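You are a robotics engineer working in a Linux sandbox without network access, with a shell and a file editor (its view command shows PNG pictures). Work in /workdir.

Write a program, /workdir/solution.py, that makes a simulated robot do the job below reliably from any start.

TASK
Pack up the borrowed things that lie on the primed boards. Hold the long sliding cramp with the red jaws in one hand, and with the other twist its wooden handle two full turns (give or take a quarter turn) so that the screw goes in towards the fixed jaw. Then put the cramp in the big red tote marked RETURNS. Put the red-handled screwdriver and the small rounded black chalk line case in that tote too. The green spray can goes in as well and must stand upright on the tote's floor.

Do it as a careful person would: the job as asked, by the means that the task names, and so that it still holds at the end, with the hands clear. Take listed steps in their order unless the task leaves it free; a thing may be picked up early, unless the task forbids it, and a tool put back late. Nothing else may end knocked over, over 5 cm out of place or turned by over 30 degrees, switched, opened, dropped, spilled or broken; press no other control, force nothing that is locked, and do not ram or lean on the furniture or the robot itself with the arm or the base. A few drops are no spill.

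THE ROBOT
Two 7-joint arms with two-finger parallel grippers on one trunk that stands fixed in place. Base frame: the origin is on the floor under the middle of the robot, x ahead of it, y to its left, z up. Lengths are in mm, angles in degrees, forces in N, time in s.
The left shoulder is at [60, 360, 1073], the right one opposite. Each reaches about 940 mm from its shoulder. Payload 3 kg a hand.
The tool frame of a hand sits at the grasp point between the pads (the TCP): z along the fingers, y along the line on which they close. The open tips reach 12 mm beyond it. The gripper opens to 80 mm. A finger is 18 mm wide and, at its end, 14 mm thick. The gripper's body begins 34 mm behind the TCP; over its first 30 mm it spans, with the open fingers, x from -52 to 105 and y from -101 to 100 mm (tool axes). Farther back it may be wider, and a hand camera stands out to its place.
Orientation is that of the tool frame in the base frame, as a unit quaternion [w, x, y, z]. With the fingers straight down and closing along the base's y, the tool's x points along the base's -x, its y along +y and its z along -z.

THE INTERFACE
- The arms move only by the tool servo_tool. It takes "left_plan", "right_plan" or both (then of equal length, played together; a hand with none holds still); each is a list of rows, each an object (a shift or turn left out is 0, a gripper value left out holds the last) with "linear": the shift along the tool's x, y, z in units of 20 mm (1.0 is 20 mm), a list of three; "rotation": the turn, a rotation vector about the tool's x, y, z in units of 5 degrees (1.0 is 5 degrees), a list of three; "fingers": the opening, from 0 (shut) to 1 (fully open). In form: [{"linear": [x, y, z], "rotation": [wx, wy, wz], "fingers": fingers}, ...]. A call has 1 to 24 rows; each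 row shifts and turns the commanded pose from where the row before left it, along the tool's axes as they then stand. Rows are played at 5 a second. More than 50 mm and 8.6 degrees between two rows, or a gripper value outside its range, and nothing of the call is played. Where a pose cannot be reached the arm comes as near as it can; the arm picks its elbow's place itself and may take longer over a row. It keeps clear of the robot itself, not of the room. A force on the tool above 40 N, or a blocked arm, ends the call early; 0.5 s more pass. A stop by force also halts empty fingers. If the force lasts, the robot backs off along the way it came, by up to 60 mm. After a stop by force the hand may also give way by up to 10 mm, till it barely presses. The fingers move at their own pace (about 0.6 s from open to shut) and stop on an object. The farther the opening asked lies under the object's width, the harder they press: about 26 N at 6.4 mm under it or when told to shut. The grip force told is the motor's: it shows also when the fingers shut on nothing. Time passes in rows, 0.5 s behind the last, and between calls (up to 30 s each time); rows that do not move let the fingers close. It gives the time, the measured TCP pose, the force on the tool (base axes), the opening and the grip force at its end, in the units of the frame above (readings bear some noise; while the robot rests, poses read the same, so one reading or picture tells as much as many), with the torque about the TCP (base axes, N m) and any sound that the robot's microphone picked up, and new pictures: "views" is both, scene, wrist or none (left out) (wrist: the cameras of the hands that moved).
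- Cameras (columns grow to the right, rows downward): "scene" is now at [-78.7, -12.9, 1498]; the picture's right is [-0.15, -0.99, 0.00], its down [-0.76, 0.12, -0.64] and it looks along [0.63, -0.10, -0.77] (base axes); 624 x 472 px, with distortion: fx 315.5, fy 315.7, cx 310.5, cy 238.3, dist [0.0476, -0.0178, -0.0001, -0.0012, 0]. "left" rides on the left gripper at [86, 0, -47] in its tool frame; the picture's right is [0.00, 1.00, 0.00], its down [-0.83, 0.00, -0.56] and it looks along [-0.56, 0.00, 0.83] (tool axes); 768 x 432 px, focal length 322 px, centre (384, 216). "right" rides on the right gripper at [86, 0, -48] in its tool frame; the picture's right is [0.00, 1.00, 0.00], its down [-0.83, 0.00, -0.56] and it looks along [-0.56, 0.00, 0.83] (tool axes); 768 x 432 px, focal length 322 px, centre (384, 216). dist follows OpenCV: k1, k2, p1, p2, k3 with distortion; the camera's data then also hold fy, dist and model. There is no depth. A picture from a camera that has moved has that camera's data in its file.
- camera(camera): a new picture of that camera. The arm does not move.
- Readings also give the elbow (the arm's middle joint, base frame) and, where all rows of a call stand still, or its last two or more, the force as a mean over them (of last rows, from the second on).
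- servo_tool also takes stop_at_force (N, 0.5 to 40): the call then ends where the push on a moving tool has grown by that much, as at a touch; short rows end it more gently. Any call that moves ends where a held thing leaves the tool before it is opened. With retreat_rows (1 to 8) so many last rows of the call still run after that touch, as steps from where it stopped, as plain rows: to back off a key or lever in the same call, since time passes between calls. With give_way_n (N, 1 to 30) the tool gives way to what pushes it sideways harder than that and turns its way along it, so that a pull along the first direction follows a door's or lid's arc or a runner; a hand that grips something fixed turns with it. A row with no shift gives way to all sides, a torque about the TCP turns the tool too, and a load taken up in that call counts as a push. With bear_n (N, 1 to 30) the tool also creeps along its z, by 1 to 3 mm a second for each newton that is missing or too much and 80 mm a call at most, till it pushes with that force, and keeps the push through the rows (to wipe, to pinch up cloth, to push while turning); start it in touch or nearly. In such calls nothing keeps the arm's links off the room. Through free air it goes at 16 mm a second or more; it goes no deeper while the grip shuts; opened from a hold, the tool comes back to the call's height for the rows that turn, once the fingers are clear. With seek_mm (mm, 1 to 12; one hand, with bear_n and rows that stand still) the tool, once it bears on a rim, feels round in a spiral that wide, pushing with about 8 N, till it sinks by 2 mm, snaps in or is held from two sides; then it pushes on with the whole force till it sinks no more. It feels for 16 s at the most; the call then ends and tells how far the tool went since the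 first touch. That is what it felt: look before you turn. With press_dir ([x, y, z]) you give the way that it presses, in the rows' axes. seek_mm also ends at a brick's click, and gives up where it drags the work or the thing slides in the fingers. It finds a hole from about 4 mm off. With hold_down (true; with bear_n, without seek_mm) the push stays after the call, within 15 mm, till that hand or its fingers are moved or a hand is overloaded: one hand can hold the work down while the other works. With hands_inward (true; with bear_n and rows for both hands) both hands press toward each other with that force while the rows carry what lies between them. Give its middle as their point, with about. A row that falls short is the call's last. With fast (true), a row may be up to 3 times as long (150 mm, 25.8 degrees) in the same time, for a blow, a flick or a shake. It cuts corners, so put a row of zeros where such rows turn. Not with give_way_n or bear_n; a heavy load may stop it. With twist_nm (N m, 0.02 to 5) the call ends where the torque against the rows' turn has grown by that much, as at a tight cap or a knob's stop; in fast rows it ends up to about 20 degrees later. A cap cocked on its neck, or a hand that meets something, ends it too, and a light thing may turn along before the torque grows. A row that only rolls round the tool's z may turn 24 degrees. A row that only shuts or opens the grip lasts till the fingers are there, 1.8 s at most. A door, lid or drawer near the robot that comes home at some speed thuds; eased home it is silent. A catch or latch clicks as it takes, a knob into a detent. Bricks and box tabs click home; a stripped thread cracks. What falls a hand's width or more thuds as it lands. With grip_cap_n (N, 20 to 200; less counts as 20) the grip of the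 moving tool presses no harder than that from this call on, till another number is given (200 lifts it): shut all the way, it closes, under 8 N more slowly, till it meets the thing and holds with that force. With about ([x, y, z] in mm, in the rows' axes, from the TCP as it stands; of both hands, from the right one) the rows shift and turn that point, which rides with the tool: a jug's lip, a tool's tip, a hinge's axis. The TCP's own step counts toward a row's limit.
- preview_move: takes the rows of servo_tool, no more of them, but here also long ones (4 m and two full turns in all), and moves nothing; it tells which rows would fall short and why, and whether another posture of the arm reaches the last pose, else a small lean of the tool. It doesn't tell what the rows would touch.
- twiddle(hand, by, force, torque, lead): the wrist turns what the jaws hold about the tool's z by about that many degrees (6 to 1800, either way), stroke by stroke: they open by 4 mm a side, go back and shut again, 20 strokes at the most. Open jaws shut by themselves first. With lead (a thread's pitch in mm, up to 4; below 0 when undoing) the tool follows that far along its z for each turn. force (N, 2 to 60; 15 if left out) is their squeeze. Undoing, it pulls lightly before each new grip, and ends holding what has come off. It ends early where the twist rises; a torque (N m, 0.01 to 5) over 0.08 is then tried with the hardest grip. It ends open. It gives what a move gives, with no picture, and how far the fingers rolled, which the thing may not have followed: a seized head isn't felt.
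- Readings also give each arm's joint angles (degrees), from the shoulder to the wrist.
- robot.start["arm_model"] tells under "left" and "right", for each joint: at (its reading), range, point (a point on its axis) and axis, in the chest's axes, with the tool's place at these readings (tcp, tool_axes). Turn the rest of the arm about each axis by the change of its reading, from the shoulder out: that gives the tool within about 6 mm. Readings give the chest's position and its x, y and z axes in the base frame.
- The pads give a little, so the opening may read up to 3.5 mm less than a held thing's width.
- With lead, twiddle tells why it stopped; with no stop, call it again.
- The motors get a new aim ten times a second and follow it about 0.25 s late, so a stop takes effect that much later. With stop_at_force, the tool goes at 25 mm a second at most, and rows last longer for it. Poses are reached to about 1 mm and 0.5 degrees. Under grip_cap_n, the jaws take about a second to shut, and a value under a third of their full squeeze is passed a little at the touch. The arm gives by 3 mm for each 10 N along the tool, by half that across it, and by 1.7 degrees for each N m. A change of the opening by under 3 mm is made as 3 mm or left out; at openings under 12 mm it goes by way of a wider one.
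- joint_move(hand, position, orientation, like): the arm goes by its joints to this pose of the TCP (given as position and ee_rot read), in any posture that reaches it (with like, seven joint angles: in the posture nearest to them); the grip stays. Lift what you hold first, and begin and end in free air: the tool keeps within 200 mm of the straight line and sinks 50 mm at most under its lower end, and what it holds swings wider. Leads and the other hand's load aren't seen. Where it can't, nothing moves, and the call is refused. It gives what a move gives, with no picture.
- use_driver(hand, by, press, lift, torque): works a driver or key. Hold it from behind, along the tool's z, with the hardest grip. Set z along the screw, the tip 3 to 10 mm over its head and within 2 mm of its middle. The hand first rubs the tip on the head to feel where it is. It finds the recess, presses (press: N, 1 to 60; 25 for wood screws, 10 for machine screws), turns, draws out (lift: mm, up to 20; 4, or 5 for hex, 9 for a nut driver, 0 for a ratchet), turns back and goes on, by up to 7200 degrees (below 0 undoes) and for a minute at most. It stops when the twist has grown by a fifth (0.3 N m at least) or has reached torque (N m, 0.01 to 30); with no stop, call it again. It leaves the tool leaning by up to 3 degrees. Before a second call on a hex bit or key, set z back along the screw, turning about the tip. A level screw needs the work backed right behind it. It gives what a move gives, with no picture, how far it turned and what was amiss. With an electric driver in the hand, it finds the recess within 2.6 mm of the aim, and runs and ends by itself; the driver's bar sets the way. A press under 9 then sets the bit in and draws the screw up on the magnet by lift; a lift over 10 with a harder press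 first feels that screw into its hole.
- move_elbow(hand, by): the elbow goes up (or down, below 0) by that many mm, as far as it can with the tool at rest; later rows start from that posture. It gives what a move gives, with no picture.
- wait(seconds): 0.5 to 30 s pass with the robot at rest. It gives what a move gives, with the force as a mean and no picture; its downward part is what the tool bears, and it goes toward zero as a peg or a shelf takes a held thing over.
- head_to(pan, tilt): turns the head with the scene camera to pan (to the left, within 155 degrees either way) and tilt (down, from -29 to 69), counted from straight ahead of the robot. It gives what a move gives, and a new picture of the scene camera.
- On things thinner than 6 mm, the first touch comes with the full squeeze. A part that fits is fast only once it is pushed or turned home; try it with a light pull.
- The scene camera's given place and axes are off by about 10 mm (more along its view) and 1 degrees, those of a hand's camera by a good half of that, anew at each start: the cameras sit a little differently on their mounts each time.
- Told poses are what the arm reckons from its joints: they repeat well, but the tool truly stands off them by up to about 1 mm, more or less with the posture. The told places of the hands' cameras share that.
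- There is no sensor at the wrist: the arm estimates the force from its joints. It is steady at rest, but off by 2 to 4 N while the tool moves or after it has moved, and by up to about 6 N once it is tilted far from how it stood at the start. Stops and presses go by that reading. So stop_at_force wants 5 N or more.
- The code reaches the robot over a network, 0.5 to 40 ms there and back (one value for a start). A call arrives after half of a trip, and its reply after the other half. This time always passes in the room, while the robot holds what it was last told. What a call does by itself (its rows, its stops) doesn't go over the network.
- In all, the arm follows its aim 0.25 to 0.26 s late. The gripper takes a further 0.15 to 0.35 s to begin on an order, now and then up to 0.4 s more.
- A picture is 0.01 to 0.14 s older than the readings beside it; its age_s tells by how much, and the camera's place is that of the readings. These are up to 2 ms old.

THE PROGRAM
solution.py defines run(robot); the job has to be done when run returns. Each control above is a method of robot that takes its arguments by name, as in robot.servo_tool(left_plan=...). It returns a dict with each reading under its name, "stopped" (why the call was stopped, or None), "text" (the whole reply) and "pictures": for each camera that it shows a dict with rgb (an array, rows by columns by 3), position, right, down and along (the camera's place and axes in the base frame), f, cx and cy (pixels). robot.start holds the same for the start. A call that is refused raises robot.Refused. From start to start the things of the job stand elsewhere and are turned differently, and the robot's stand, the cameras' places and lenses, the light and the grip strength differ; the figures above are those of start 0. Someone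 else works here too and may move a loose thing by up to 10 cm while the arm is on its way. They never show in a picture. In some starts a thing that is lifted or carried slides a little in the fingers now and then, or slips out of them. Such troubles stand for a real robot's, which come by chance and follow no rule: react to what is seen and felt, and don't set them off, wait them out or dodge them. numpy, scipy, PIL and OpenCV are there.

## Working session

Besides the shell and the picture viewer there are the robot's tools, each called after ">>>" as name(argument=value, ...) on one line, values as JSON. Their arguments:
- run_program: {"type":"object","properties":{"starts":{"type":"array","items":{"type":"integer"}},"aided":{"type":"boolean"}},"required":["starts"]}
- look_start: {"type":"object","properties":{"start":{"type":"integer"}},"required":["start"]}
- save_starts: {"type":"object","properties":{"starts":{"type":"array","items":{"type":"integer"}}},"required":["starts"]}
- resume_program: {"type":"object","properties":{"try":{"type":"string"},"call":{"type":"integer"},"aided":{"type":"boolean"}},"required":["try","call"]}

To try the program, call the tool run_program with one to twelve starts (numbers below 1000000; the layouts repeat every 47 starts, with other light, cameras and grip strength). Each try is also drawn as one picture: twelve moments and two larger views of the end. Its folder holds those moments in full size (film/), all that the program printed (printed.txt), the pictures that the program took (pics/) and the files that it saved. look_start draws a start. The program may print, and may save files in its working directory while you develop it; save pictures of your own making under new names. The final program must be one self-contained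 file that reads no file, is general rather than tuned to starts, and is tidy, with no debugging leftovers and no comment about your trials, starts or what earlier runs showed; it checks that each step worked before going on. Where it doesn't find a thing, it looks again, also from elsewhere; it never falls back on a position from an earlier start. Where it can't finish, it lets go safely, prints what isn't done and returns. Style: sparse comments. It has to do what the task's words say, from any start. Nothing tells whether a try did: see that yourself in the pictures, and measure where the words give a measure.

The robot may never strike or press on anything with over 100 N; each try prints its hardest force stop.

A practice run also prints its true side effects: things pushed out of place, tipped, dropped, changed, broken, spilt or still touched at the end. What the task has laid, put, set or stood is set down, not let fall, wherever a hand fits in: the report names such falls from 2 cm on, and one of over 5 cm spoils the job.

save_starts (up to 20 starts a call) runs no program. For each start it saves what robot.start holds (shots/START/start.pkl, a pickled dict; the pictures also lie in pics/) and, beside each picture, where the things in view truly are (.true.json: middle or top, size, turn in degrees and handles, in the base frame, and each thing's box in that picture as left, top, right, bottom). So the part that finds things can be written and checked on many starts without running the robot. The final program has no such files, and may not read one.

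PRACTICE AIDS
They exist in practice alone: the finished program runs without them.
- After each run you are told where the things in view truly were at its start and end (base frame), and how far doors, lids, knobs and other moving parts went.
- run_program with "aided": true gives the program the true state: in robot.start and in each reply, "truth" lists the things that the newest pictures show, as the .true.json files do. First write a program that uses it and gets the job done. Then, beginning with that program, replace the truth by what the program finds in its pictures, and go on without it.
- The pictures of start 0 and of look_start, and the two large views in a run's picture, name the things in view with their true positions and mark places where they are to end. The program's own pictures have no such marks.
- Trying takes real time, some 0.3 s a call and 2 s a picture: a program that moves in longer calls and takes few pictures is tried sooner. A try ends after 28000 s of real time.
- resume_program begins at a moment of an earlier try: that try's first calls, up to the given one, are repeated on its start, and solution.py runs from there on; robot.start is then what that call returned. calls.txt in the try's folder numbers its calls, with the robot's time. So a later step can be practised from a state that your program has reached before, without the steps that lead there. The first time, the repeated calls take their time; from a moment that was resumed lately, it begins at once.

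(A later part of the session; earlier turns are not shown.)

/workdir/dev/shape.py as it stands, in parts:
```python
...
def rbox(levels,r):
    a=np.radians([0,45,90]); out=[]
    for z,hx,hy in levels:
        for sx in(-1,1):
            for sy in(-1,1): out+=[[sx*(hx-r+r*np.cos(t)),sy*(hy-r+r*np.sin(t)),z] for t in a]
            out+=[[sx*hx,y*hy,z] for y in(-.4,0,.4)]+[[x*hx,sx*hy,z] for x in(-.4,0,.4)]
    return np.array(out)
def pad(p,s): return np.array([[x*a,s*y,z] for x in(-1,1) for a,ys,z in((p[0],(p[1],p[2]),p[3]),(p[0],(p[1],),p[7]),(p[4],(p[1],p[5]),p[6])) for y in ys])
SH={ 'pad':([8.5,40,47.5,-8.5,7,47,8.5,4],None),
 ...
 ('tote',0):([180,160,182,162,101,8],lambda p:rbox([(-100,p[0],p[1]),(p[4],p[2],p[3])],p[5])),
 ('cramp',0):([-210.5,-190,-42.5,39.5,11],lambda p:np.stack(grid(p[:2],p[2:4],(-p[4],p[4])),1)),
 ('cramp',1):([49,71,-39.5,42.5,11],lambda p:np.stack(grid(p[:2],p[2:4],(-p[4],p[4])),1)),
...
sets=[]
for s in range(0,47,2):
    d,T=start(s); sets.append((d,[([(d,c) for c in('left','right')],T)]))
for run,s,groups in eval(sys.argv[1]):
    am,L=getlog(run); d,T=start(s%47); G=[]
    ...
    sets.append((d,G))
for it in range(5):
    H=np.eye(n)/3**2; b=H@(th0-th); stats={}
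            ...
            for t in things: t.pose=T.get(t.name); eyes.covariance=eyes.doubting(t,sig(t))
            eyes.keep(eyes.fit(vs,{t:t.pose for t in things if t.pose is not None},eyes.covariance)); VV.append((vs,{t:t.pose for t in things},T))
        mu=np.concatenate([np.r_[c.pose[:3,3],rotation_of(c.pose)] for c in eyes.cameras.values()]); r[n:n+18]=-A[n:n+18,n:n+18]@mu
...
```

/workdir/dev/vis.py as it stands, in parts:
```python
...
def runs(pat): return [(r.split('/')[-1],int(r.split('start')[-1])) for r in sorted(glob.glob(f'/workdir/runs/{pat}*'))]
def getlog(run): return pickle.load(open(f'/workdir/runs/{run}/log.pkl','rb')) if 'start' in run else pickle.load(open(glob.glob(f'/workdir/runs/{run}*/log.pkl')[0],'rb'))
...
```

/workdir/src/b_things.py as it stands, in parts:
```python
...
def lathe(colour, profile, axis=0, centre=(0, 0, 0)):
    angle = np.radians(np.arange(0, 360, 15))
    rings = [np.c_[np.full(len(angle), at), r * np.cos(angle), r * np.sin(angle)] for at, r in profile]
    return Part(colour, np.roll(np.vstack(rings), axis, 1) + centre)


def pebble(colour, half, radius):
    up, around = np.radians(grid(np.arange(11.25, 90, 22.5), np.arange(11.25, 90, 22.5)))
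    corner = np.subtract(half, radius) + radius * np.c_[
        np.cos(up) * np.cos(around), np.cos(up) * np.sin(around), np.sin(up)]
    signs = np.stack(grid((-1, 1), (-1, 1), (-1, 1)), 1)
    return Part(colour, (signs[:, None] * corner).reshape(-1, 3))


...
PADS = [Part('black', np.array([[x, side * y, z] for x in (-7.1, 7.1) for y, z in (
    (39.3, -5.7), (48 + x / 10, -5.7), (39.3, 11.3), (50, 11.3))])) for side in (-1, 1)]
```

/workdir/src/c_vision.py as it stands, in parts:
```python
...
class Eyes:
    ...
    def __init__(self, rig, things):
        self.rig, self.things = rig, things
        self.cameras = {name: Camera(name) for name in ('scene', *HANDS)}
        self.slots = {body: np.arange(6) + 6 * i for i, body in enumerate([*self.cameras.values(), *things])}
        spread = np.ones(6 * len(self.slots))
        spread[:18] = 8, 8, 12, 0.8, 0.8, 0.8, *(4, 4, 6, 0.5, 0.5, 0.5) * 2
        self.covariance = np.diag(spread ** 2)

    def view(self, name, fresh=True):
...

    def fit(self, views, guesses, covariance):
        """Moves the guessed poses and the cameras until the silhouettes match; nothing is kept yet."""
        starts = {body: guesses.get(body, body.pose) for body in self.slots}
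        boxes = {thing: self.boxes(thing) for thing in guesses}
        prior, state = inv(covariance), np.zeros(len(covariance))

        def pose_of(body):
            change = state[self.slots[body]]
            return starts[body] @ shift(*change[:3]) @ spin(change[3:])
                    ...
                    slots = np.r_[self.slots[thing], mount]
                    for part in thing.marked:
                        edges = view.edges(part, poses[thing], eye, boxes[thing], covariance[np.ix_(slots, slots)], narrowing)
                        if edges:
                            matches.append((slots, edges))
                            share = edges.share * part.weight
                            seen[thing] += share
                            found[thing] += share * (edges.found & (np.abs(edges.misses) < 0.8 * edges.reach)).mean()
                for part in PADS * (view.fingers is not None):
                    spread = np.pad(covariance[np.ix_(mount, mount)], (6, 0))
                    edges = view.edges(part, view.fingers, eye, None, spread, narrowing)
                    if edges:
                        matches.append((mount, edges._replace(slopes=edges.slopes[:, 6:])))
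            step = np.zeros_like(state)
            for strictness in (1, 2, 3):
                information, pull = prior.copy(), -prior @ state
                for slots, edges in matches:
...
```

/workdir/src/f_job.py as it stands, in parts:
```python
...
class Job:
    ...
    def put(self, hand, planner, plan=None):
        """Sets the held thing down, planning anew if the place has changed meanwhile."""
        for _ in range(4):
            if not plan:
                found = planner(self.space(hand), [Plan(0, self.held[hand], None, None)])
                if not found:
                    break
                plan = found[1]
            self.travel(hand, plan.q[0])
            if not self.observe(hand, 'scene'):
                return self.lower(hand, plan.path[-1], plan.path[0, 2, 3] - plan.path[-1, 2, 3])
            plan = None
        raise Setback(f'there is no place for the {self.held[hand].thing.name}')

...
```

```bash
cd /workdir; export OMP_NUM_THREADS=1 OPENBLAS_NUM_THREADS=1; python3 - <<'E'
s=open('/workdir/src/c_vision.py').read()
s=s.replace("8, 8, 12, 0.8, 0.8, 0.8, *(4, 4, 6, 0.5, 0.5, 0.5) * 2","7, 7, 13, 0.8, 0.8, 0.8, *(4, 4, 7.5, 0.45, 0.45, 0.45) * 2")
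s=s.replace("def fit(self, views, guesses, covariance):","def fit(self, views, guesses, covariance, pads=()):").replace("for part in PADS * (view.fingers is not None):","for part in pads if view.fingers is not None else ():")
open('/workdir/src/c_vision.py','w').write(s)
s=open('/workdir/dev/shape.py').read()
a=s.index("def pad(p,s)"); b=s.index(" ('cramp',0)")
s=s[:a]+'''def pad(p,s): return np.array([[x,s*y,z] for x,ys,z in((p[0],(p[1],p[2]),p[3]),(p[4],(p[1],p[7]),p[3]),(p[0],(p[1],p[5]),p[6]),(p[4],(p[1],p[5]),p[6])) for y in ys])
SH={ 'pad':([7.1,39.3,48.7,-5.7,-7.1,50,11.3,47.3],None),
 ('chalk line',0):([34.6,19.6,22.4,15],lambda p:pebble('black',p[:3],p[3]).points),
 ('spray can',0):([8.5,28,89.7,26],lambda p:lathe('green',[p[:2],p[2:]],axis=2).points),
 ('screwdriver',0):([-117,6.6,-107,12.7,-70,12.6,-18,8.2],lambda p:lathe('r',np.reshape(p,(-1,2))).points),
 ('screwdriver',1):([2.5],lambda p:lathe('r',[(-18,p[0]),(117,p[0])]).points),
 ('tote',0):([179,158.5,182,162,99,9],lambda p:rbox([(-100,p[0],p[1]),(p[4],p[2],p[3])],p[5])),
'''+s[b:]
s=s.replace("for s in range(0,47,2):","for s in []:").replace("for run,s,groups in eval(sys.argv[1]):","for run,s,groups in [(r,s,[([i for i,l in enumerate(getlog(r)[1]) if l['cam']!='scene'],None)]) for r,s in runs('016')]:")
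s=s.replace("if t.pose is not None},eyes.covariance))","if t.pose is not None},eyes.covariance,PADS))").replace("range(5)","range(4)").replace("in(2,4)","in(2,3)")
open('/workdir/dev/shape.py','w').write(s)
E
time python3 dev/shape.py
```

```text
pad [  1.6  42.4  55.8  -3.1 -13.8  51.7  15.1  47. ] sd [0.5 0.2 1.6 0.3 0.6 1.8 0.4 1.7] [ 85. 203.]
('chalk line', 0) [34.4 19.2 22.6 14.6] sd [0.1 0.1 0.1 0.2] [98. 39.]
('spray can', 0) [ 8.4 27.7 89.6 26.5] sd [0.2 0.1 0.2 0.1] [85. 60.]
('screwdriver', 0) [-117.2    6.7 -107.7   12.5  -70.1   12.7  -17.8    8. ] sd [0.2 0.3 0.6 0.2 2.4 0.2 0.2 0.2] [98. 42.]
('screwdriver', 1) [1.8] sd [0.1] [80. 78.]
('tote', 0) [179.  158.1 181.8 162.3  99.1   8.4] sd [0.1 0.1 0.1 0.1 0.1 0.2] [93. 48.]
('cramp', 0) [-209.6 -189.6  -41.8   41.5   10. ] sd [0.2 0.2 0.2 0.2 0.1] [88. 41.]
('cramp', 1) [ 49.3  71.7 -41.3  41.8   9.5] sd [0.1 0.1 0.1 0.1 0.1] [95. 48.]
('cramp', 2) [ 91.3   6.9 140.5  10.4 163.1  10.2 170.5   5.4] sd [0.2 0.3 2.7 0.3 1.  0.3 0.3 0.6] [98. 46.]
('cramp', 3) [21.6 37.7  3. ] sd [0.1 0.1 0.2] [78. 90.]
pad [  1.3  42.6  55.7  -2.9 -14.2  52.7  15.4  48. ] sd [0.5 0.3 1.6 0.3 0.6 1.8 0.4 1.7] [ 81. 227.]
('chalk line', 0) [34.4 19.1 22.6 14.6] sd [0.1 0.1 0.1 0.2] [98. 39.]
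('spray can', 0) [ 8.4 27.7 89.6 26.5] sd [0.2 0.1 0.2 0.1] [85. 60.]
('screwdriver', 0) [-117.2    6.7 -107.7   12.5  -70.1   12.7  -17.7    7.9] sd [0.2 0.3 0.6 0.2 2.4 0.2 0.2 0.2] [98. 42.]
('screwdriver', 1) [1.7] sd [0.1] [81. 79.]
('tote', 0) [178.9 158.1 181.7 162.3  99.1   8.2] sd [0.1 0.1 0.1 0.1 0.1 0.2] [94. 50.]
('cramp', 0) [-209.6 -189.6  -41.8   41.6   10. ] sd [0.2 0.2 0.2 0.2 0.1] [88. 40.]
('cramp', 1) [ 49.3  71.7 -41.4  41.8   9.5] sd [0.1 0.1 0.1 0.1 0.1] [95. 43.]
('cramp', 2) [ 91.4   7.  140.5  10.3 163.   10.2 170.5   5.3] sd [0.2 0.3 2.8 0.3 1.  0.3 0.3 0.6] [98. 43.]
('cramp', 3) [21.7 37.6  2.9] sd [0.1 0.1 0.2] [78. 77.]
real	3m24.488s
user	3m18.978s
sys	0m2.089s
```

```bash
cd /workdir; wc -l src/* dev/*.py; cat src/a_geometry.py src/b_things.py
```

```text
    89 src/a_geometry.py
   155 src/b_things.py
   266 src/c_vision.py
   170 src/d_arm.py
   212 src/e_plan.py
   324 src/f_job.py
     1 dev/START.py
    49 dev/base0.py
     0 dev/brief.py
    15 dev/e1.py
    41 dev/e2.py
    22 dev/e3.py
     8 dev/e4.py
    35 dev/e5.py
    31 dev/kin.py
     9 dev/lg.py
    13 dev/load.py
     8 dev/mont.py
    24 dev/rect.py
    73 dev/shape.py
    62 dev/stub.py
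    13 dev/t1.py
    51 dev/t2.py
    24 dev/t3.py
    16 dev/t4.py
    13 dev/t5.py
    17 dev/t6.py
    11 dev/t7.py
    15 dev/t8.py
    13 dev/t9.py
    12 dev/v1.py
    10 dev/v2.py
    51 dev/v3.py
    11 dev/v4.py
    16 dev/v5.py
    17 dev/v6.py
    12 dev/v7.py
    20 dev/v8.py
    22 dev/v9.py
    29 dev/vis.py
    19 dev/x1.py
    26 dev/x2.py
    19 dev/x3.py
  2044 total
"""Screw the cramp's handle in by two turns, then pack the borrowed things in the RETURNS tote.

Poses are 4x4 matrices in the base frame (mm, degrees); most helpers also take stacks of them.
"""
from collections import namedtuple

import cv2
import numpy as np
from numpy.linalg import inv, norm
from scipy.spatial.transform import Rotation

X, Y, Z = np.eye(3)
DOWN = np.diag([-1.0, 1.0, -1.0, 1.0])
BOARD = 812.0
HANDS = ('right', 'left')
OTHER = {'left': 'right', 'right': 'left'}
rng = np.random.default_rng(0)


class Setback(Exception):
    """A step did not work out and has to be tried afresh."""


# ---------------------------------------------------------------- geometry

def frame(axes, origin):
    pose = np.eye(4)
    pose[:3, :3], pose[:3, 3] = np.transpose(axes), origin
    return pose


def shift(x=0.0, y=0.0, z=0.0):
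    offset = np.stack(np.broadcast_arrays(x, y, z), -1)
    pose = np.tile(np.eye(4), offset.shape[:-1] + (1, 1))
    pose[..., :3, 3] = offset
    return pose


def spin(vector):
    vector = np.asarray(vector, float)
    pose = np.tile(np.eye(4), vector.shape[:-1] + (1, 1))
    turned = Rotation.from_rotvec(vector.reshape(-1, 3), degrees=True).as_matrix()
    pose[..., :3, :3] = turned.reshape(vector.shape + (3,))
    return pose


def turn(axis, degrees):
    return spin(np.asarray(degrees, float)[..., None] * axis)


def rotation_of(pose):
    """Rotation vector in degrees."""
    r = pose[..., :3, :3]
    skew = (r - r.swapaxes(-1, -2))[..., [2, 0, 1], [1, 2, 0]] / 2
    sine = norm(skew, axis=-1, keepdims=True) + 1e-12
    cosine = (np.trace(r, axis1=-2, axis2=-1)[..., None] - 1) / 2
    return skew / sine * np.degrees(np.arctan2(sine, cosine))


def carried(pose, points):
    return points @ pose[..., :3, :3].swapaxes(-1, -2) + pose[..., None, :3, 3]


def carried_balls(pose, balls):
    centres = carried(pose, balls[:, :3])
    radii = np.broadcast_to(balls[:, 3:], centres.shape[:-1] + (1,))
    return np.concatenate([centres, radii], -1)


def grid(*axes):
    return [values.ravel() for values in np.meshgrid(*axes, indexing='ij')]


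def box_gap(balls, boxes):
    """Least distance from a set of balls (x, y, z, radius) to boxes (pose, half sizes)."""
    least = np.full(balls.shape[:-1], 999.0)
    centres = balls[..., :3].reshape(-1, 3).T
    for pose, half in boxes:
        over = np.abs(pose[:3, :3].T @ (centres - pose[:3, 3:])) - np.reshape(half, (3, 1))
        distance = np.sqrt((over.clip(0) ** 2).sum(0)) + over.max(0).clip(max=0)
        least = np.minimum(least, distance.reshape(least.shape))
    return (least - balls[..., 3]).min(-1)


def ball_gap(a, b):
    square = ((a[..., :, None, :3] ** 2).sum(-1) + (b[..., None, :, :3] ** 2).sum(-1)
              - 2 * a[..., :3] @ b[..., :3].swapaxes(-1, -2))
    return (np.sqrt(square.clip(0)) - a[..., :, None, 3] - b[..., None, :, 3]).min((-1, -2))


# ---------------------------------------------------------------- the things

class Part:
    """A convex piece of one colour; core and ring hold a few points inside and around it."""

    def __init__(self, colour, points, weight=1.0):
        self.colour, self.points, self.weight = colour, points, weight
        low, high = points.min(0), points.max(0)
        half = (high - low) / 2
        inset = np.minimum(half, np.where(half < 0.7 * half.max(), 20, 12))
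        self.core = (low + high) / 2 + np.unique(np.stack(grid(*[(-1, 0, 1)] * 3), 1) * (half - inset), axis=0)
        around = np.delete(np.stack(grid((-1, 0, 1), (-1, 0, 1), [0]), 1), 4, 0)
        self.ring = (low + high) / 2 + around * (half + 12 + half[2] / 2) if half.min() < 50 else np.empty((0, 3))


def block(colour, xs, ys, zs):
    sides = [np.linspace(low, high, 2 + int((high - low) / 90)) for low, high in (xs, ys, zs)]
    return Part(colour, np.stack(grid(*sides), 1))


def lathe(colour, profile, axis=0, centre=(0, 0, 0)):
    angle = np.radians(np.arange(0, 360, 15))
    rings = [np.c_[np.full(len(angle), at), r * np.cos(angle), r * np.sin(angle)] for at, r in profile]
    return Part(colour, np.roll(np.vstack(rings), axis, 1) + centre)


def pebble(colour, half, radius):
    up, around = np.radians(grid(np.arange(11.25, 90, 22.5), np.arange(11.25, 90, 22.5)))
    corner = np.subtract(half, radius) + radius * np.c_[
        np.cos(up) * np.cos(around), np.cos(up) * np.sin(around), np.sin(up)]
    signs = np.stack(grid((-1, 1), (-1, 1), (-1, 1)), 1)
    return Part(colour, (signs[:, None] * corner).reshape(-1, 3))


class Thing:
    """A rigid thing made of convex parts, its origin in its middle."""
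    stances = [np.eye(4)]
    yaws = np.arange(0, 360, 10)
    spread = (7, 7, 2, 1, 1, 7)  # of a first guess: shifts, then turns

    def __init__(self, name, parts):
        self.name, self.parts = name, parts
        self.marked = [part for part in parts if part.colour]
        self.coloured = [part for part in self.marked if part.colour != 'steel']
        self.points = np.vstack([part.points for part in parts])
        self.height = -self.points[:, 2].min()
        self.pose = None
        self.shapes, balls = [], []
        for part in parts:
            low, high = part.points.min(0), part.points.max(0)
            middle, half = (low + high) / 2, (high - low) / 2
            self.shapes.append((shift(*middle), half))
            radius = np.sort(half)[1]
            reach = np.eye(3)[half.argmax()] * (half.max() - radius)
            count = 1 + int(np.ceil(2 * norm(reach) / max(radius, 18)))
            balls += [[*(middle + k * reach), radius] for k in np.linspace(-1, 1, count)]
        self.balls = np.array(balls)

    def boxes(self):
        return [(self.pose @ place, half) for place, half in self.shapes]

    def bottom(self):
        return carried(self.pose, self.points)[:, 2].min()


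class Cramp(Thing):
    """x runs from the fixed jaw to the handle, y from the screw to the bar."""
    yaws = np.arange(0, 360, 3)
    spread = (7, 7, 2, 1, 2, 3)
    HOLD = (-36, 30, -4)
    ENDS = ((-174, (160, 0, -10.5)), (188, (-210, 0, -11)))  # where to lift, and what then stays down
    HANDLE = (148, -28, 0)

    def __init__(self):
        axis = (0, -28, 0)
        super().__init__('cramp', [
            block('red', (-210, -189.5), (-42, 42), (-10.3, 10.3)),
            block('red', (49.5, 71), (-42, 42), (-10.5, 10.5)),
            lathe('wood', [(90.5, 7), (140, 10.7), (163, 10), (170, 5.5)], centre=axis),
            block('steel', (-190, 204), (21, 39), (-4, 4)),
            block(None, (204, 210.5), (18, 42), (-6, 6)),
            lathe(None, [(20, 8.5), (31, 8.5), (90, 5)], centre=axis)])

    def sites(self):
        """Where fingers may close: point, direction of closing, width, tilts, cost."""
        return [(self.HOLD, Y, 18, (0, 10, 20, 28), 0)]

    def tipped(self, pivot, height):
        """The pose, tipped about the pivot until the point of balance is that high."""
        rise = max(height - carried(self.pose, np.array([self.HOLD]))[0, 2], 0)
        angle = np.degrees(rise / (pivot[0] - self.HOLD[0]))
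        return self.pose @ shift(*pivot) @ turn(Y, angle) @ inv(shift(*pivot))


class Screwdriver(Thing):
    """x runs from the handle to the tip."""

    def __init__(self):
        super().__init__('screwdriver', [
            lathe('scarlet', [(-117, 6.6), (-107, 12.7), (-70, 12.6), (-18, 8.2)]),
            lathe('steel', [(-18, 2.5), (117, 2.5)])])

    def sites(self):
        return [((at, 0, 0), Y, 25, (0, 15, 30, 45), cost) for at, cost in ((-55, 0), (-75, 0.2))]


class ChalkLine(Thing):
    yaws = np.arange(0, 180, 20)
    spread = (7, 7, 2, 1, 1, 15)

    def __init__(self):
        super().__init__('chalk line', [pebble('black', (34.6, 19.6, 22.4), 15)])

    def sites(self):
        tilts = (0, 15, 30, 40, 50, 58)
        askew = [((0, 0, 0), turn(Z, by)[:3, 1], 40, tilts, abs(by) / 20) for by in (0, -15, 15)]
        return askew + [((0, 0, 0), X, 70, tilts, 1.2)]


class Can(Thing):
    yaws = [0]

    def __init__(self):
        super().__init__('spray can', [
            lathe('green', [(8.5, 28), (89.7, 26)], axis=2),
            lathe(None, [(-90, 28), (8.5, 28)], axis=2)])

    def sites(self):
        return [((0, 0, 90 - depth), turn(Z, by)[:3, 1], 56, tilts, 0) for by in range(0, 180, 15)
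                for depth, tilts in ((24, (0,)), (20, (20,)), (15, (35,)), (13, (50, 65, 80)))]


class Tote(Thing):
    yaws = np.arange(0, 180, 15)
    spread = (14, 14, 1, 0.1, 0.1, 4)
    INNER = np.array([176.0, 156.0])
    FLOOR, RIM = -96.0, 100.0

    def __init__(self):
        foot, rim = pebble(None, (179, 158.5, 9), 9).points, pebble(None, (182, 162, 9), 9).points
        corners = np.vstack([foot * (1, 1, 0) - 100 * Z, rim * (1, 1, 0) + 99 * Z])
        walls = block(None, (-176, 176), (-156, 156), (-99, 99)).points
        super().__init__('tote', [Part('brick', np.vstack([np.unique(corners, axis=0), walls]))])
        self.shapes = ([(shift(x=side * 178), (2, 160, 100)) for side in (-1, 1)]
                       + [(shift(y=side * 158), (180, 2, 100)) for side in (-1, 1)])

    def holds(self, thing):
        points = carried(inv(self.pose) @ thing.pose, thing.points)
        return (np.abs(points[:, :2]) < self.INNER + 12).all() and points[:, 2].max() < self.RIM



PADS = [Part('black', np.array([[x, side * y, z] for x in (-7.1, 7.1) for y, z in (
    (39.3, -5.7), (48 + x / 10, -5.7), (39.3, 11.3), (50, 11.3))])) for side in (-1, 1)]
```

```bash
cd /workdir; cat src/c_vision.py
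```

```text
# ---------------------------------------------------------------- seeing

Edges = namedtuple('Edges', 'slopes misses found noise reach share')
Fit = namedtuple('Fit', 'poses covariance seen found')


def sample(image, pixels):
    pixels = pixels.astype(np.float32)
    return cv2.remap(image, pixels[..., 0], pixels[..., 1], cv2.INTER_LINEAR, borderMode=cv2.BORDER_REPLICATE)


def hidden(eye, points, boxes, balls):
    """Which of the points lie behind a box or a ball."""
    rays, centres = points - eye, balls[:, :3] - eye
    along = rays @ centres.T
    square = (rays ** 2).sum(1)[:, None]
    nearest = (along / square).clip(0, 1)
    covered = ((centres ** 2).sum(1) - 2 * nearest * along + nearest ** 2 * square < balls[:, 3] ** 2).any(1)
    for pose, half in boxes:
        origin, directions = (eye - pose[:3, 3]) @ pose[:3, :3], rays @ pose[:3, :3] + 1e-9
        low, high = (-origin - half) / directions, (half - origin) / directions
        covered |= np.minimum(low, high).max(1).clip(0) < np.maximum(low, high).min(1).clip(max=1)
    return covered


class Camera:
    """pose is how far the camera sits from where it is told to be; white is the boards' colour in it."""

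    def __init__(self, name):
        self.name, self.pose, self.white = name, np.eye(4), None


class View:
    """A picture as maps that are about 1 on a part of each colour and 0 on the boards."""

    def __init__(self, camera, picture, robot_balls, fingers=None):
        self.camera, self.robot_balls, self.fingers = camera, robot_balls, fingers
        self.told = frame([picture['right'], picture['down'], picture['along']], picture['position'])
        self.focal, self.centre = picture['f'], np.array([picture['cx'], picture['cy']])
        rgb = np.asarray(picture['rgb'], np.float32)
        if picture.get('dist') is not None:
            lens, ideal = (np.array([[self.focal, 0, picture['cx']], [0, fy, picture['cy']], [0, 0, 1]])
                           for fy in (picture['fy'], self.focal))
            rgb = cv2.undistort(rgb, lens, np.array(picture['dist']), None, ideal)
        self.rgb = cv2.GaussianBlur(rgb, (0, 0), 0.6) + 6
        self.size = np.array(rgb.shape[1::-1])
        if camera.white is None:
            x, y = grid(np.arange(400, 1000, 15), np.arange(-300, 700, 15))
            pixels, inside = self.project(np.c_[x, y, np.full(len(x), BOARD)])
            colours = sample(self.rgb, pixels[None, inside])[0]
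            camera.white = np.median(colours[colours[:, 1] > 0.75 * np.percentile(colours[:, 1], 85)], 0)
        r, g, b = np.log(self.rgb / camera.white).transpose(2, 0, 1)
        yellow = g - b
        red = r - g - 0.65 * yellow  # the same in daylight and lamplight
        plain = (2 - np.abs(red) / 0.2).clip(0, 1)
        self.shades = {'brick': red / 0.4, 'red': red / 0.6, 'scarlet': red / 0.95, 'green': -red / 0.65,
                       'wood': plain * yellow / 0.42, 'black': plain * -g / 1.3}

    def eye(self):
        return self.told @ self.camera.pose

    def project(self, points, eye=None):
        """Pixels, and which of them are in the picture."""
        local = carried(inv(self.eye() if eye is None else eye), points)
        pixels = self.focal * local[..., :2] / local[..., 2:].clip(1) + self.centre
        return pixels, (local[..., 2] > 25) & ((pixels > 3) & (pixels < self.size - 4)).all(-1)

    def contrast(self, part, poses, boxes):
        """For each pose, how much more of its colour is on the part than around it."""
        points, count = carried(poses, np.vstack([part.core, part.ring])), len(part.core)
        pixels, shown = self.project(points)
        shade = sample(self.shades[part.colour], pixels).clip(0, 1.2 if len(part.ring) else 0.8)
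        around = (shade * shown)[:, count:].sum(1) / shown[:, count:].sum(1).clip(1)
        contrast = ((shade - around[:, None] - 0.2) * shown)[:, :count].mean(1)
        return contrast * ~hidden(self.eye()[:3, 3], points[:, count // 2], boxes, self.robot_balls)

    def blobs(self, part, height):
        """Places at that height where a patch of the part's colour and about its size is seen."""
        eye, places = self.eye(), []
        area = np.sort(np.ptp(part.points, axis=0))[1:].prod()
        for level in (0.45, 0.8):
            mask = cv2.morphologyEx((self.shades[part.colour] > level).view(np.uint8), cv2.MORPH_OPEN, np.ones((2, 2)))
            _, _, stats, middles = cv2.connectedComponentsWithStats(mask, connectivity=4)
            rays = np.c_[(middles[1:] - self.centre) / self.focal, np.ones(len(middles) - 1)] @ eye[:3, :3].T
            depth = (height - eye[2, 3]) / rays[:, 2].clip(max=-1e-3)
            share = stats[1:, cv2.CC_STAT_AREA] * (depth / self.focal) ** 2 / area
            places.append((eye[:3, 3] + depth[:, None] * rays)[(depth > 0) & (share > 0.15) & (share < 3.5)])
        return np.vstack(places)

    def outline(self, part, pose, eye):
        """Points round the part's silhouette, with their outward directions in the picture."""
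        corners = part.points[carried(inv(eye) @ pose, part.points)[:, 2] > 25]
        if len(corners) < 4:
            return np.empty((0, 3)), np.empty((0, 2))
        pixels = self.project(carried(pose, corners), eye)[0]
        hull = cv2.convexHull(pixels.astype(np.float32), returnPoints=False).ravel()
        after = np.roll(hull, -1)
        sides = pixels[after] - pixels[hull]
        lengths = norm(sides, axis=1) + 1e-6
        ends = np.cumsum(lengths)
        count = int(np.clip(ends[-1] / 3, 12, 90))
        at = (np.arange(count) + 0.5) * ends[-1] / count
        i = np.searchsorted(ends, at)
        back = ((ends[i] - at) / lengths[i])[:, None]
        return back * corners[hull[i]] + (1 - back) * corners[after[i]], sides[i, ::-1] * (1, -1) / lengths[i, None]

    def steps(self, colour, pixels, normals, reach):
        """How far out from each pixel the colour ends, and whether it does."""
        offsets = np.arange(-int(2 * reach) - 4, int(2 * reach) + 5) / 2
        lines = pixels[:, None] + offsets[:, None] * normals[:, None]
        rgb = sample(self.rgb, lines)
        change = norm(rgb[:, 2:] - rgb[:, :-2], axis=2)
        if colour == 'steel':
            gate = 4 * change[:, 3:-3] / rgb[:, 4:-4].sum(2) ** 0.5 / 20
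        else:
            shade = sample(self.shades[colour], lines)
            beyond = shade if colour == 'black' else np.maximum.accumulate(shade[:, ::-1], 1)[:, ::-1]
            gate = (shade[:, :-8] - beyond[:, 8:]).clip(0, 0.8) * (4 * shade[:, :-8] - 1).clip(0, 1)
        top = (gate * np.sqrt(change[:, 3:-3]) * np.exp(-(offsets[4:-4] / reach) ** 2 / 2)).argmax(1)
        rows, around = np.arange(len(top)), top[:, None] + np.arange(1, 6)
        weights = change[rows[:, None], around] ** 3 + 1e-6
        return (offsets[around + 1] * weights).sum(1) / weights.sum(1), gate[rows, top] > 0.25

    def edges(self, part, pose, eye, boxes, covariance, narrowing):
        """Matches the silhouette to the picture; slopes are by shifts and turns of the part and of the camera."""
        points, normals = self.outline(part, pose, eye)
        whole = len(points)
        pixels, keep = self.project(carried(pose, points), eye)
        if boxes is not None and keep.any():
            keep &= ~hidden(eye[:3, 3], carried(pose, points), boxes, self.robot_balls)
        if keep.sum() < 4:
            return None
        points, normals, pixels = points[keep], normals[keep], pixels[keep]
        relative = inv(eye) @ pose
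        local = carried(relative, points)
        scale = self.focal / local[:, 2:]
        slope = scale * np.c_[normals, -(normals * local[:, :2]).sum(1) / local[:, 2]]
        own = slope @ relative[:3, :3]
        slopes = np.hstack([own, np.radians(np.cross(points, own)), -slope, -np.radians(np.cross(local, slope))])
        doubt = np.sqrt(((slopes @ covariance) * slopes).sum(1).mean())
        reach = np.clip(2.5 * doubt * narrowing, max(2.0, 1.5 * np.median(scale)), 50)
        if part.colour == 'steel' and narrowing > 0.2:
            return None
        misses, found = self.steps(part.colour, pixels, normals, reach)
        noise = np.hypot(0.4, 0.4 * scale[:, 0]) * max(1, len(points) / 10) ** 0.5
        return Edges(slopes, misses, found, noise * (3 if part.colour == 'steel' else 1), reach, len(points) / whole)


class Eyes:
    """Keeps the poses of the things and the cameras' mounts, with a Kalman filter over them all."""

    def __init__(self, rig, things):
        self.rig, self.things = rig, things
        self.cameras = {name: Camera(name) for name in ('scene', *HANDS)}
        self.slots = {body: np.arange(6) + 6 * i for i, body in enumerate([*self.cameras.values(), *things])}
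        spread = np.ones(6 * len(self.slots))
        spread[:18] = 7, 7, 13, 0.8, 0.8, 0.8, *(4, 4, 7.5, 0.45, 0.45, 0.45) * 2
        self.covariance = np.diag(spread ** 2)

    def view(self, name, fresh=True):
        rig = self.rig
        if fresh:
            rig.call('camera', camera=name)
        balls = []
        for hand in HANDS:
            fingers = finger_balls(rig.width(hand))
            balls.append(carried_balls(rig.tool(hand), fingers * (1, 1, 1, 1.25)) if hand == name
                         else rig.arms[hand].balls(rig.joints(hand), np.vstack([PALM, fingers])))
        fingers = rig.tool(name) if name in HANDS and rig.width(name) > 79 else None
        return View(self.cameras[name], rig.state['pictures'][name], np.vstack(balls), fingers)

    def boxes(self, but):
        return [box for thing in self.things if thing is not but and thing.pose is not None for box in thing.boxes()]

    def doubting(self, thing, spread):
        """The covariance, with all that was known of the thing replaced by this spread."""
        covariance, slot = self.covariance.copy(), self.slots[thing]
        covariance[slot] = covariance[:, slot] = 0
        covariance[slot, slot] = np.square(spread)
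        return covariance

    def fit(self, views, guesses, covariance, pads=()):
        """Moves the guessed poses and the cameras until the silhouettes match; nothing is kept yet."""
        starts = {body: guesses.get(body, body.pose) for body in self.slots}
        boxes = {thing: self.boxes(thing) for thing in guesses}
        prior, state = inv(covariance), np.zeros(len(covariance))

        def pose_of(body):
            change = state[self.slots[body]]
            return starts[body] @ shift(*change[:3]) @ spin(change[3:])

        for narrowing in (1, 0.6, 0.35, 0.2, 0.1, 0):
            matches, poses = [], {thing: pose_of(thing) for thing in guesses}
            seen, found = dict.fromkeys(guesses, 0.0), dict.fromkeys(guesses, 0.0)
            for view in views:
                eye, mount = view.told @ pose_of(view.camera), self.slots[view.camera]
                for thing in guesses:
                    slots = np.r_[self.slots[thing], mount]
                    for part in thing.marked:
                        edges = view.edges(part, poses[thing], eye, boxes[thing], covariance[np.ix_(slots, slots)], narrowing)
                        if edges:
                            matches.append((slots, edges))
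                            share = edges.share * part.weight
                            seen[thing] += share
                            found[thing] += share * (edges.found & (np.abs(edges.misses) < 0.8 * edges.reach)).mean()
                for part in pads if view.fingers is not None else ():
                    spread = np.pad(covariance[np.ix_(mount, mount)], (6, 0))
                    edges = view.edges(part, view.fingers, eye, None, spread, narrowing)
                    if edges:
                        matches.append((mount, edges._replace(slopes=edges.slopes[:, 6:])))
            step = np.zeros_like(state)
            for strictness in (1, 2, 3):
                information, pull = prior.copy(), -prior @ state
                for slots, edges in matches:
                    left = edges.misses - edges.slopes @ step[slots]
                    weights = edges.found / edges.noise ** 2 / (1 + (strictness * left / edges.reach) ** 2) ** 2
                    information[np.ix_(slots, slots)] += edges.slopes.T * weights @ edges.slopes
                    pull[slots] += edges.slopes.T * weights @ edges.misses
                step = np.linalg.solve(information, pull)
            state += step
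        poses = {body: pose_of(body) for body in starts if starts[body] is not None}
        return Fit(poses, inv(information), seen, found)

    def keep(self, fit):
        self.covariance = fit.covariance
        for body, pose in fit.poses.items():
            body.pose = pose

    def guesses(self, thing, views):
        """The likeliest poses of the thing at rest, going by patches of its colours."""
        boxes, poses = self.boxes(thing), []
        for stance in thing.stances:
            height = -carried(stance, thing.points)[:, 2].min()
            for part in thing.coloured:
                middle = carried(stance, part.core).mean(0)
                places = np.vstack([view.blobs(part, BOARD + height + middle[2]) for view in views])
                places = places[(places[:, 0] > 120) & (places[:, 0] < 1200) & (np.abs(places[:, 1]) < 900)]
                places = places[np.unique(places // 8, axis=0, return_index=True)[1]]
                turns = turn(Z, thing.yaws) @ shift(*-middle) @ stance
                poses += list((shift(*places.T)[:, None] @ turns).reshape(-1, 4, 4))
        wide = max(6, 0.1 * np.ptp(thing.points[:, 1]))
        for size in (0, 1.5, 0.7, 0.3):
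            if not poses:
                break
            tries = np.array(poses)
            if size:
                x, y, yaw = rng.normal(size=(3, 60, 1)) * np.reshape((wide, wide, thing.spread[5]), (3, 1, 1)) * size
                tries = np.concatenate([tries, *(shift(x, y) @ tries @ spin(yaw[..., None] * tries[:, 2, :3]))])
            merit = np.zeros(len(tries))
            for view in views:
                for part in thing.coloured:
                    merit += view.contrast(part, tries, boxes)
            merit[box_gap(carried_balls(tries, thing.balls), boxes) < -0.7 * thing.balls[:, 3].min()] = 0
            poses, least = [], max(0.1, 0.4 * merit.max())
            while len(poses) < (4 if size == 0.3 else 8) and merit.max() > least:
                pose = tries[merit.argmax()]
                poses.append(pose)
                merit[(norm(tries[:, :3, 3] - pose[:3, 3], axis=1) < 25) & (tries[:, :3, 0] @ pose[:3, 0] > 0.9)] = 0
        return poses

    def search(self, thing, views):
        """Looks for the thing everywhere; gives the best fit, if it is convincing."""
        covariance = self.doubting(thing, thing.spread)
        fits = [self.fit(views, {thing: pose}, covariance) for pose in self.guesses(thing, views)]
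        return max(fits, key=lambda fit: fit.found[thing] - 0.5 * fit.seen[thing], default=None)
```

```bash
cd /workdir; cat src/d_arm.py
```

```text
# ---------------------------------------------------------------- the arms

PALM = np.array([[0, y, -55, 21] for y in range(-81, 82, 18)]
                + [[0, y, -84, 27] for y in (-76, -38, 0, 38, 76)]
                + [[90, 0, -60, 23], [60, 0, -78, 12], [-34, 0, -58, 21], [0, -65, -130, 27]]
                + [[0, 0, z, 48] for z in range(-135, -256, -30)], float)
# Back along the forearm from the wrist, aside, radius.
FOREARM = np.array([[0, 0, 58], [0, 40, 58], [0, 82, 56], [45, 95, 42], [80, 90, 38], [115, 82, 39],
                    [150, 68, 44], [185, 45, 54], [225, 5, 64], [290, 0, 66]], float)


def finger_balls(opening):
    return np.array([[0, side * (opening / 2 + out), z, radius] for side in (-1, 1)
                     for out, z, radius in ((6, 3, 9), (8, -10, 10), (13, -24, 13))], float)


class Arm:
    """Kinematics of one arm, for stacks of joint angles."""

    def __init__(self, start, hand):
        model = start['arm_model'][hand]
        chest = frame(start['chest axes'], start['chest position'])
        self.zero = np.array(model['at'])
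        self.low, self.high = np.array(model['range'], float).T
        self.low[[3, 5]] = 24, 20  # neither past full stretch nor folded onto the forearm
        self.points = carried(chest, np.array(model['point']))
        self.axes = np.array(model['axis']) @ chest[:3, :3].T
        self.axes /= norm(self.axes, axis=1, keepdims=True)
        self.skews = np.array([np.cross(np.eye(3), axis) for axis in self.axes])
        self.tool = chest @ frame(model['tool_axes'], model['tcp'])
        self.tool[:3, :3] = Rotation.from_matrix(self.tool[:3, :3]).as_matrix()
        self.shoulder = self.points[0]
        self.side = self.axes[0, 2]
        self.parked = np.array([-25.0, -35, 0, 115, 0, 80, -25])

    def fk(self, q):
        """Tool poses, and a point on each joint's axis with that axis."""
        angle = np.radians(np.reshape(q, (-1, 7)) - self.zero)[..., None, None]
        turns = np.eye(3) + np.sin(angle) * self.skews + (1 - np.cos(angle)) * (self.skews @ self.skews)
        pose = np.tile(np.eye(4), (len(angle), 1, 1))
        points, axes = np.empty((2, len(angle), 7, 3))
        for i in range(7):
            points[:, i] = pose[:, :3, :3] @ self.points[i] + pose[:, :3, 3]
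            axes[:, i] = pose[:, :3, :3] @ self.axes[i]
            pose[:, :3, :3] = pose[:, :3, :3] @ turns[:, i]
            pose[:, :3, 3] = points[:, i] - pose[:, :3, :3] @ self.points[i]
        return pose @ self.tool, points, axes

    def ik(self, goal, q, steps, relax=False):
        """Least joint motion from q to the goals, as the servo makes it; relax also shuns the limits."""
        for step in range(steps + 1):
            tool, points, axes = self.fk(q)
            miss = goal[:, :3, 3] - tool[:, :3, 3]
            askew = rotation_of(goal[:, :3, :3] @ tool[:, :3, :3].swapaxes(1, 2))
            if step == steps:
                return q, norm(miss, axis=1) + 3 * norm(askew, axis=1)
            error = np.hstack([miss / 300, np.radians(askew)])
            columns = np.concatenate([np.cross(axes, tool[:, None, :3, 3] - points) / 300, axes], 2)
            rows = columns.swapaxes(1, 2)
            ease = np.zeros_like(q)
            if relax and step < steps - 6:
                ease = -0.3 * ((2 * q - self.high - self.low) / (self.high - self.low)) ** 7
                ease[:, 3] = 0
                error -= (rows @ ease[..., None])[..., 0]
            pull = np.linalg.solve(rows @ columns + 5e-4 * np.eye(6), error[..., None])
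            change = ease + (columns @ pull)[..., 0]
            change /= np.maximum(1, np.abs(change).max(1, keepdims=True) / 0.4)
            q = np.clip(q + np.degrees(change), self.low, self.high)

    def seeds(self, goal):
        """Five postures for each goal, with the elbow in different places."""
        offset = goal[:, :3, 3] - self.shoulder
        bearing = self.side * np.degrees(np.arctan2(offset[:, 1], offset[:, 0]))
        stretch = norm(offset, axis=1)[:, None]
        swivel = np.array([0, -35, 35, -70, 70])
        q = np.zeros((len(goal), 5, 7))
        q[..., 0], q[..., 2] = bearing[:, None] - 0.7 * swivel, swivel
        q[..., 1] = np.interp(stretch, (400, 900), (10, 60))
        q[..., 3] = np.interp(stretch, (400, 900), (135, 60))
        q[..., 4], q[..., 5] = -0.5 * swivel, 110
        q = q.reshape(-1, 7)
        tool, _, axes = self.fk(q)
        left = inv(tool) @ np.repeat(goal, 5, 0)
        roll = np.degrees(np.arctan2(left[:, 1, 0] - left[:, 0, 1], left[:, 0, 0] + left[:, 1, 1]))
        roll *= np.sign((axes[:, 6] * tool[:, :3, 2]).sum(1))
        middle = (self.low[6] + self.high[6]) / 2
        q[:, 6] = (roll - middle + 180) % 360 - 180 + middle
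        return np.clip(q, self.low, self.high)

    def in_reach(self, goal):
        shoulder = carried(inv(goal), self.shoulder[None])[..., 0, :]
        return np.hypot(shoulder[..., 2] + 207, np.hypot(shoulder[..., 0], shoulder[..., 1]) - 88) < 719

    def balls(self, q, at_tool):
        """Balls that cover the arm, followed by the given ones that ride on the tool."""
        tool, points, axes = self.fk(q)
        elbow, wrist = points[:, 3:4], points[:, 4:5]
        back = axes[:, 4:5] * np.sign((axes[:, 4:5] * (elbow - wrist)).sum(2, keepdims=True))
        centres = np.concatenate([
            wrist + FOREARM[:, :1] * back + FOREARM[:, 1:2] * axes[:, 5:6],
            (wrist + carried(tool, -207 * Z[None])) / 2,
            elbow + [[-45], [45]] * axes[:, 3:4],
            self.shoulder + 0.75 * (points[:, 2:3] - self.shoulder)], 1)
        radii = np.broadcast_to(np.r_[FOREARM[:, 2], 56, 66, 66, 70][:, None], centres.shape[:2] + (1,))
        links = np.concatenate([centres, radii], 2)
        balls = np.concatenate([links, carried_balls(tool, at_tool)], 1)
        return balls.reshape(np.shape(q)[:-1] + balls.shape[1:])


class Rig:
    """The robot's controls, in terms of poses."""

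    def __init__(self, robot):
        self.robot, self.state = robot, dict(robot.start)
        self.arms = {hand: Arm(robot.start, hand) for hand in HANDS}

    def call(self, control, **arguments):
        try:
            self.state.update(getattr(self.robot, control)(**arguments))
        except self.robot.Refused as refusal:
            raise Setback(f'{control} was refused: {refusal}') from None
        return self.state['stopped']

    def tool(self, hand):
        axes = Rotation.from_quat(np.roll(self.state[f'{hand}_ee_rot'], -1)).as_matrix().T
        return frame(axes, self.state[f'{hand}_position'])

    def joints(self, hand):
        return np.array(self.state[f'{hand}_joint angles'])

    def width(self, hand):
        return self.state[f'{hand}_width']

    def force(self, hand):
        return np.array(self.state[f'{hand}_contact_force'])

    def play(self, hand, rows, **options):
        for first in range(0, len(rows), 24):
            stopped = self.call('servo_tool', **{f'{hand}_plan': rows[first:first + 24]}, **options)
            if stopped:
                return stopped
        return None

    def grip(self, hand, opening):
        if not opening or abs(opening - self.width(hand)) > 2:
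            self.play(hand, [{'fingers': min(opening / 80, 1.0)}])

    def line(self, hand, *goals, step=30.0, angle=7.6, opening=None, **options):
        """Straight through the goals; returns why it stopped short, if it did."""
        rows, pose = [], self.tool(hand)
        for goal in goals:
            move = inv(pose) @ goal
            vector, offset = rotation_of(move), move[:3, 3]
            count = int(max(norm(offset) / step, norm(vector) / angle)) + 1
            for k in range(count):
                linear = offset @ spin(vector * k / count)[:3, :3] / count
                rows.append({'linear': (linear / 20).tolist(), 'rotation': (vector / count / 5).tolist()})
            pose = goal
        if opening is not None:
            rows[0]['fingers'] = opening / 80
        return self.play(hand, rows, **options)

    def swing(self, hand, q):
        """By the joints to this posture."""
        tool = self.arms[hand].fk(q)[0][0]
        orientation = np.roll(Rotation.from_matrix(tool[:3, :3]).as_quat(), 1)
        return self.call('joint_move', hand=hand, position=tool[:3, 3].tolist(),
                         orientation=orientation.tolist(), like=q.tolist())
```

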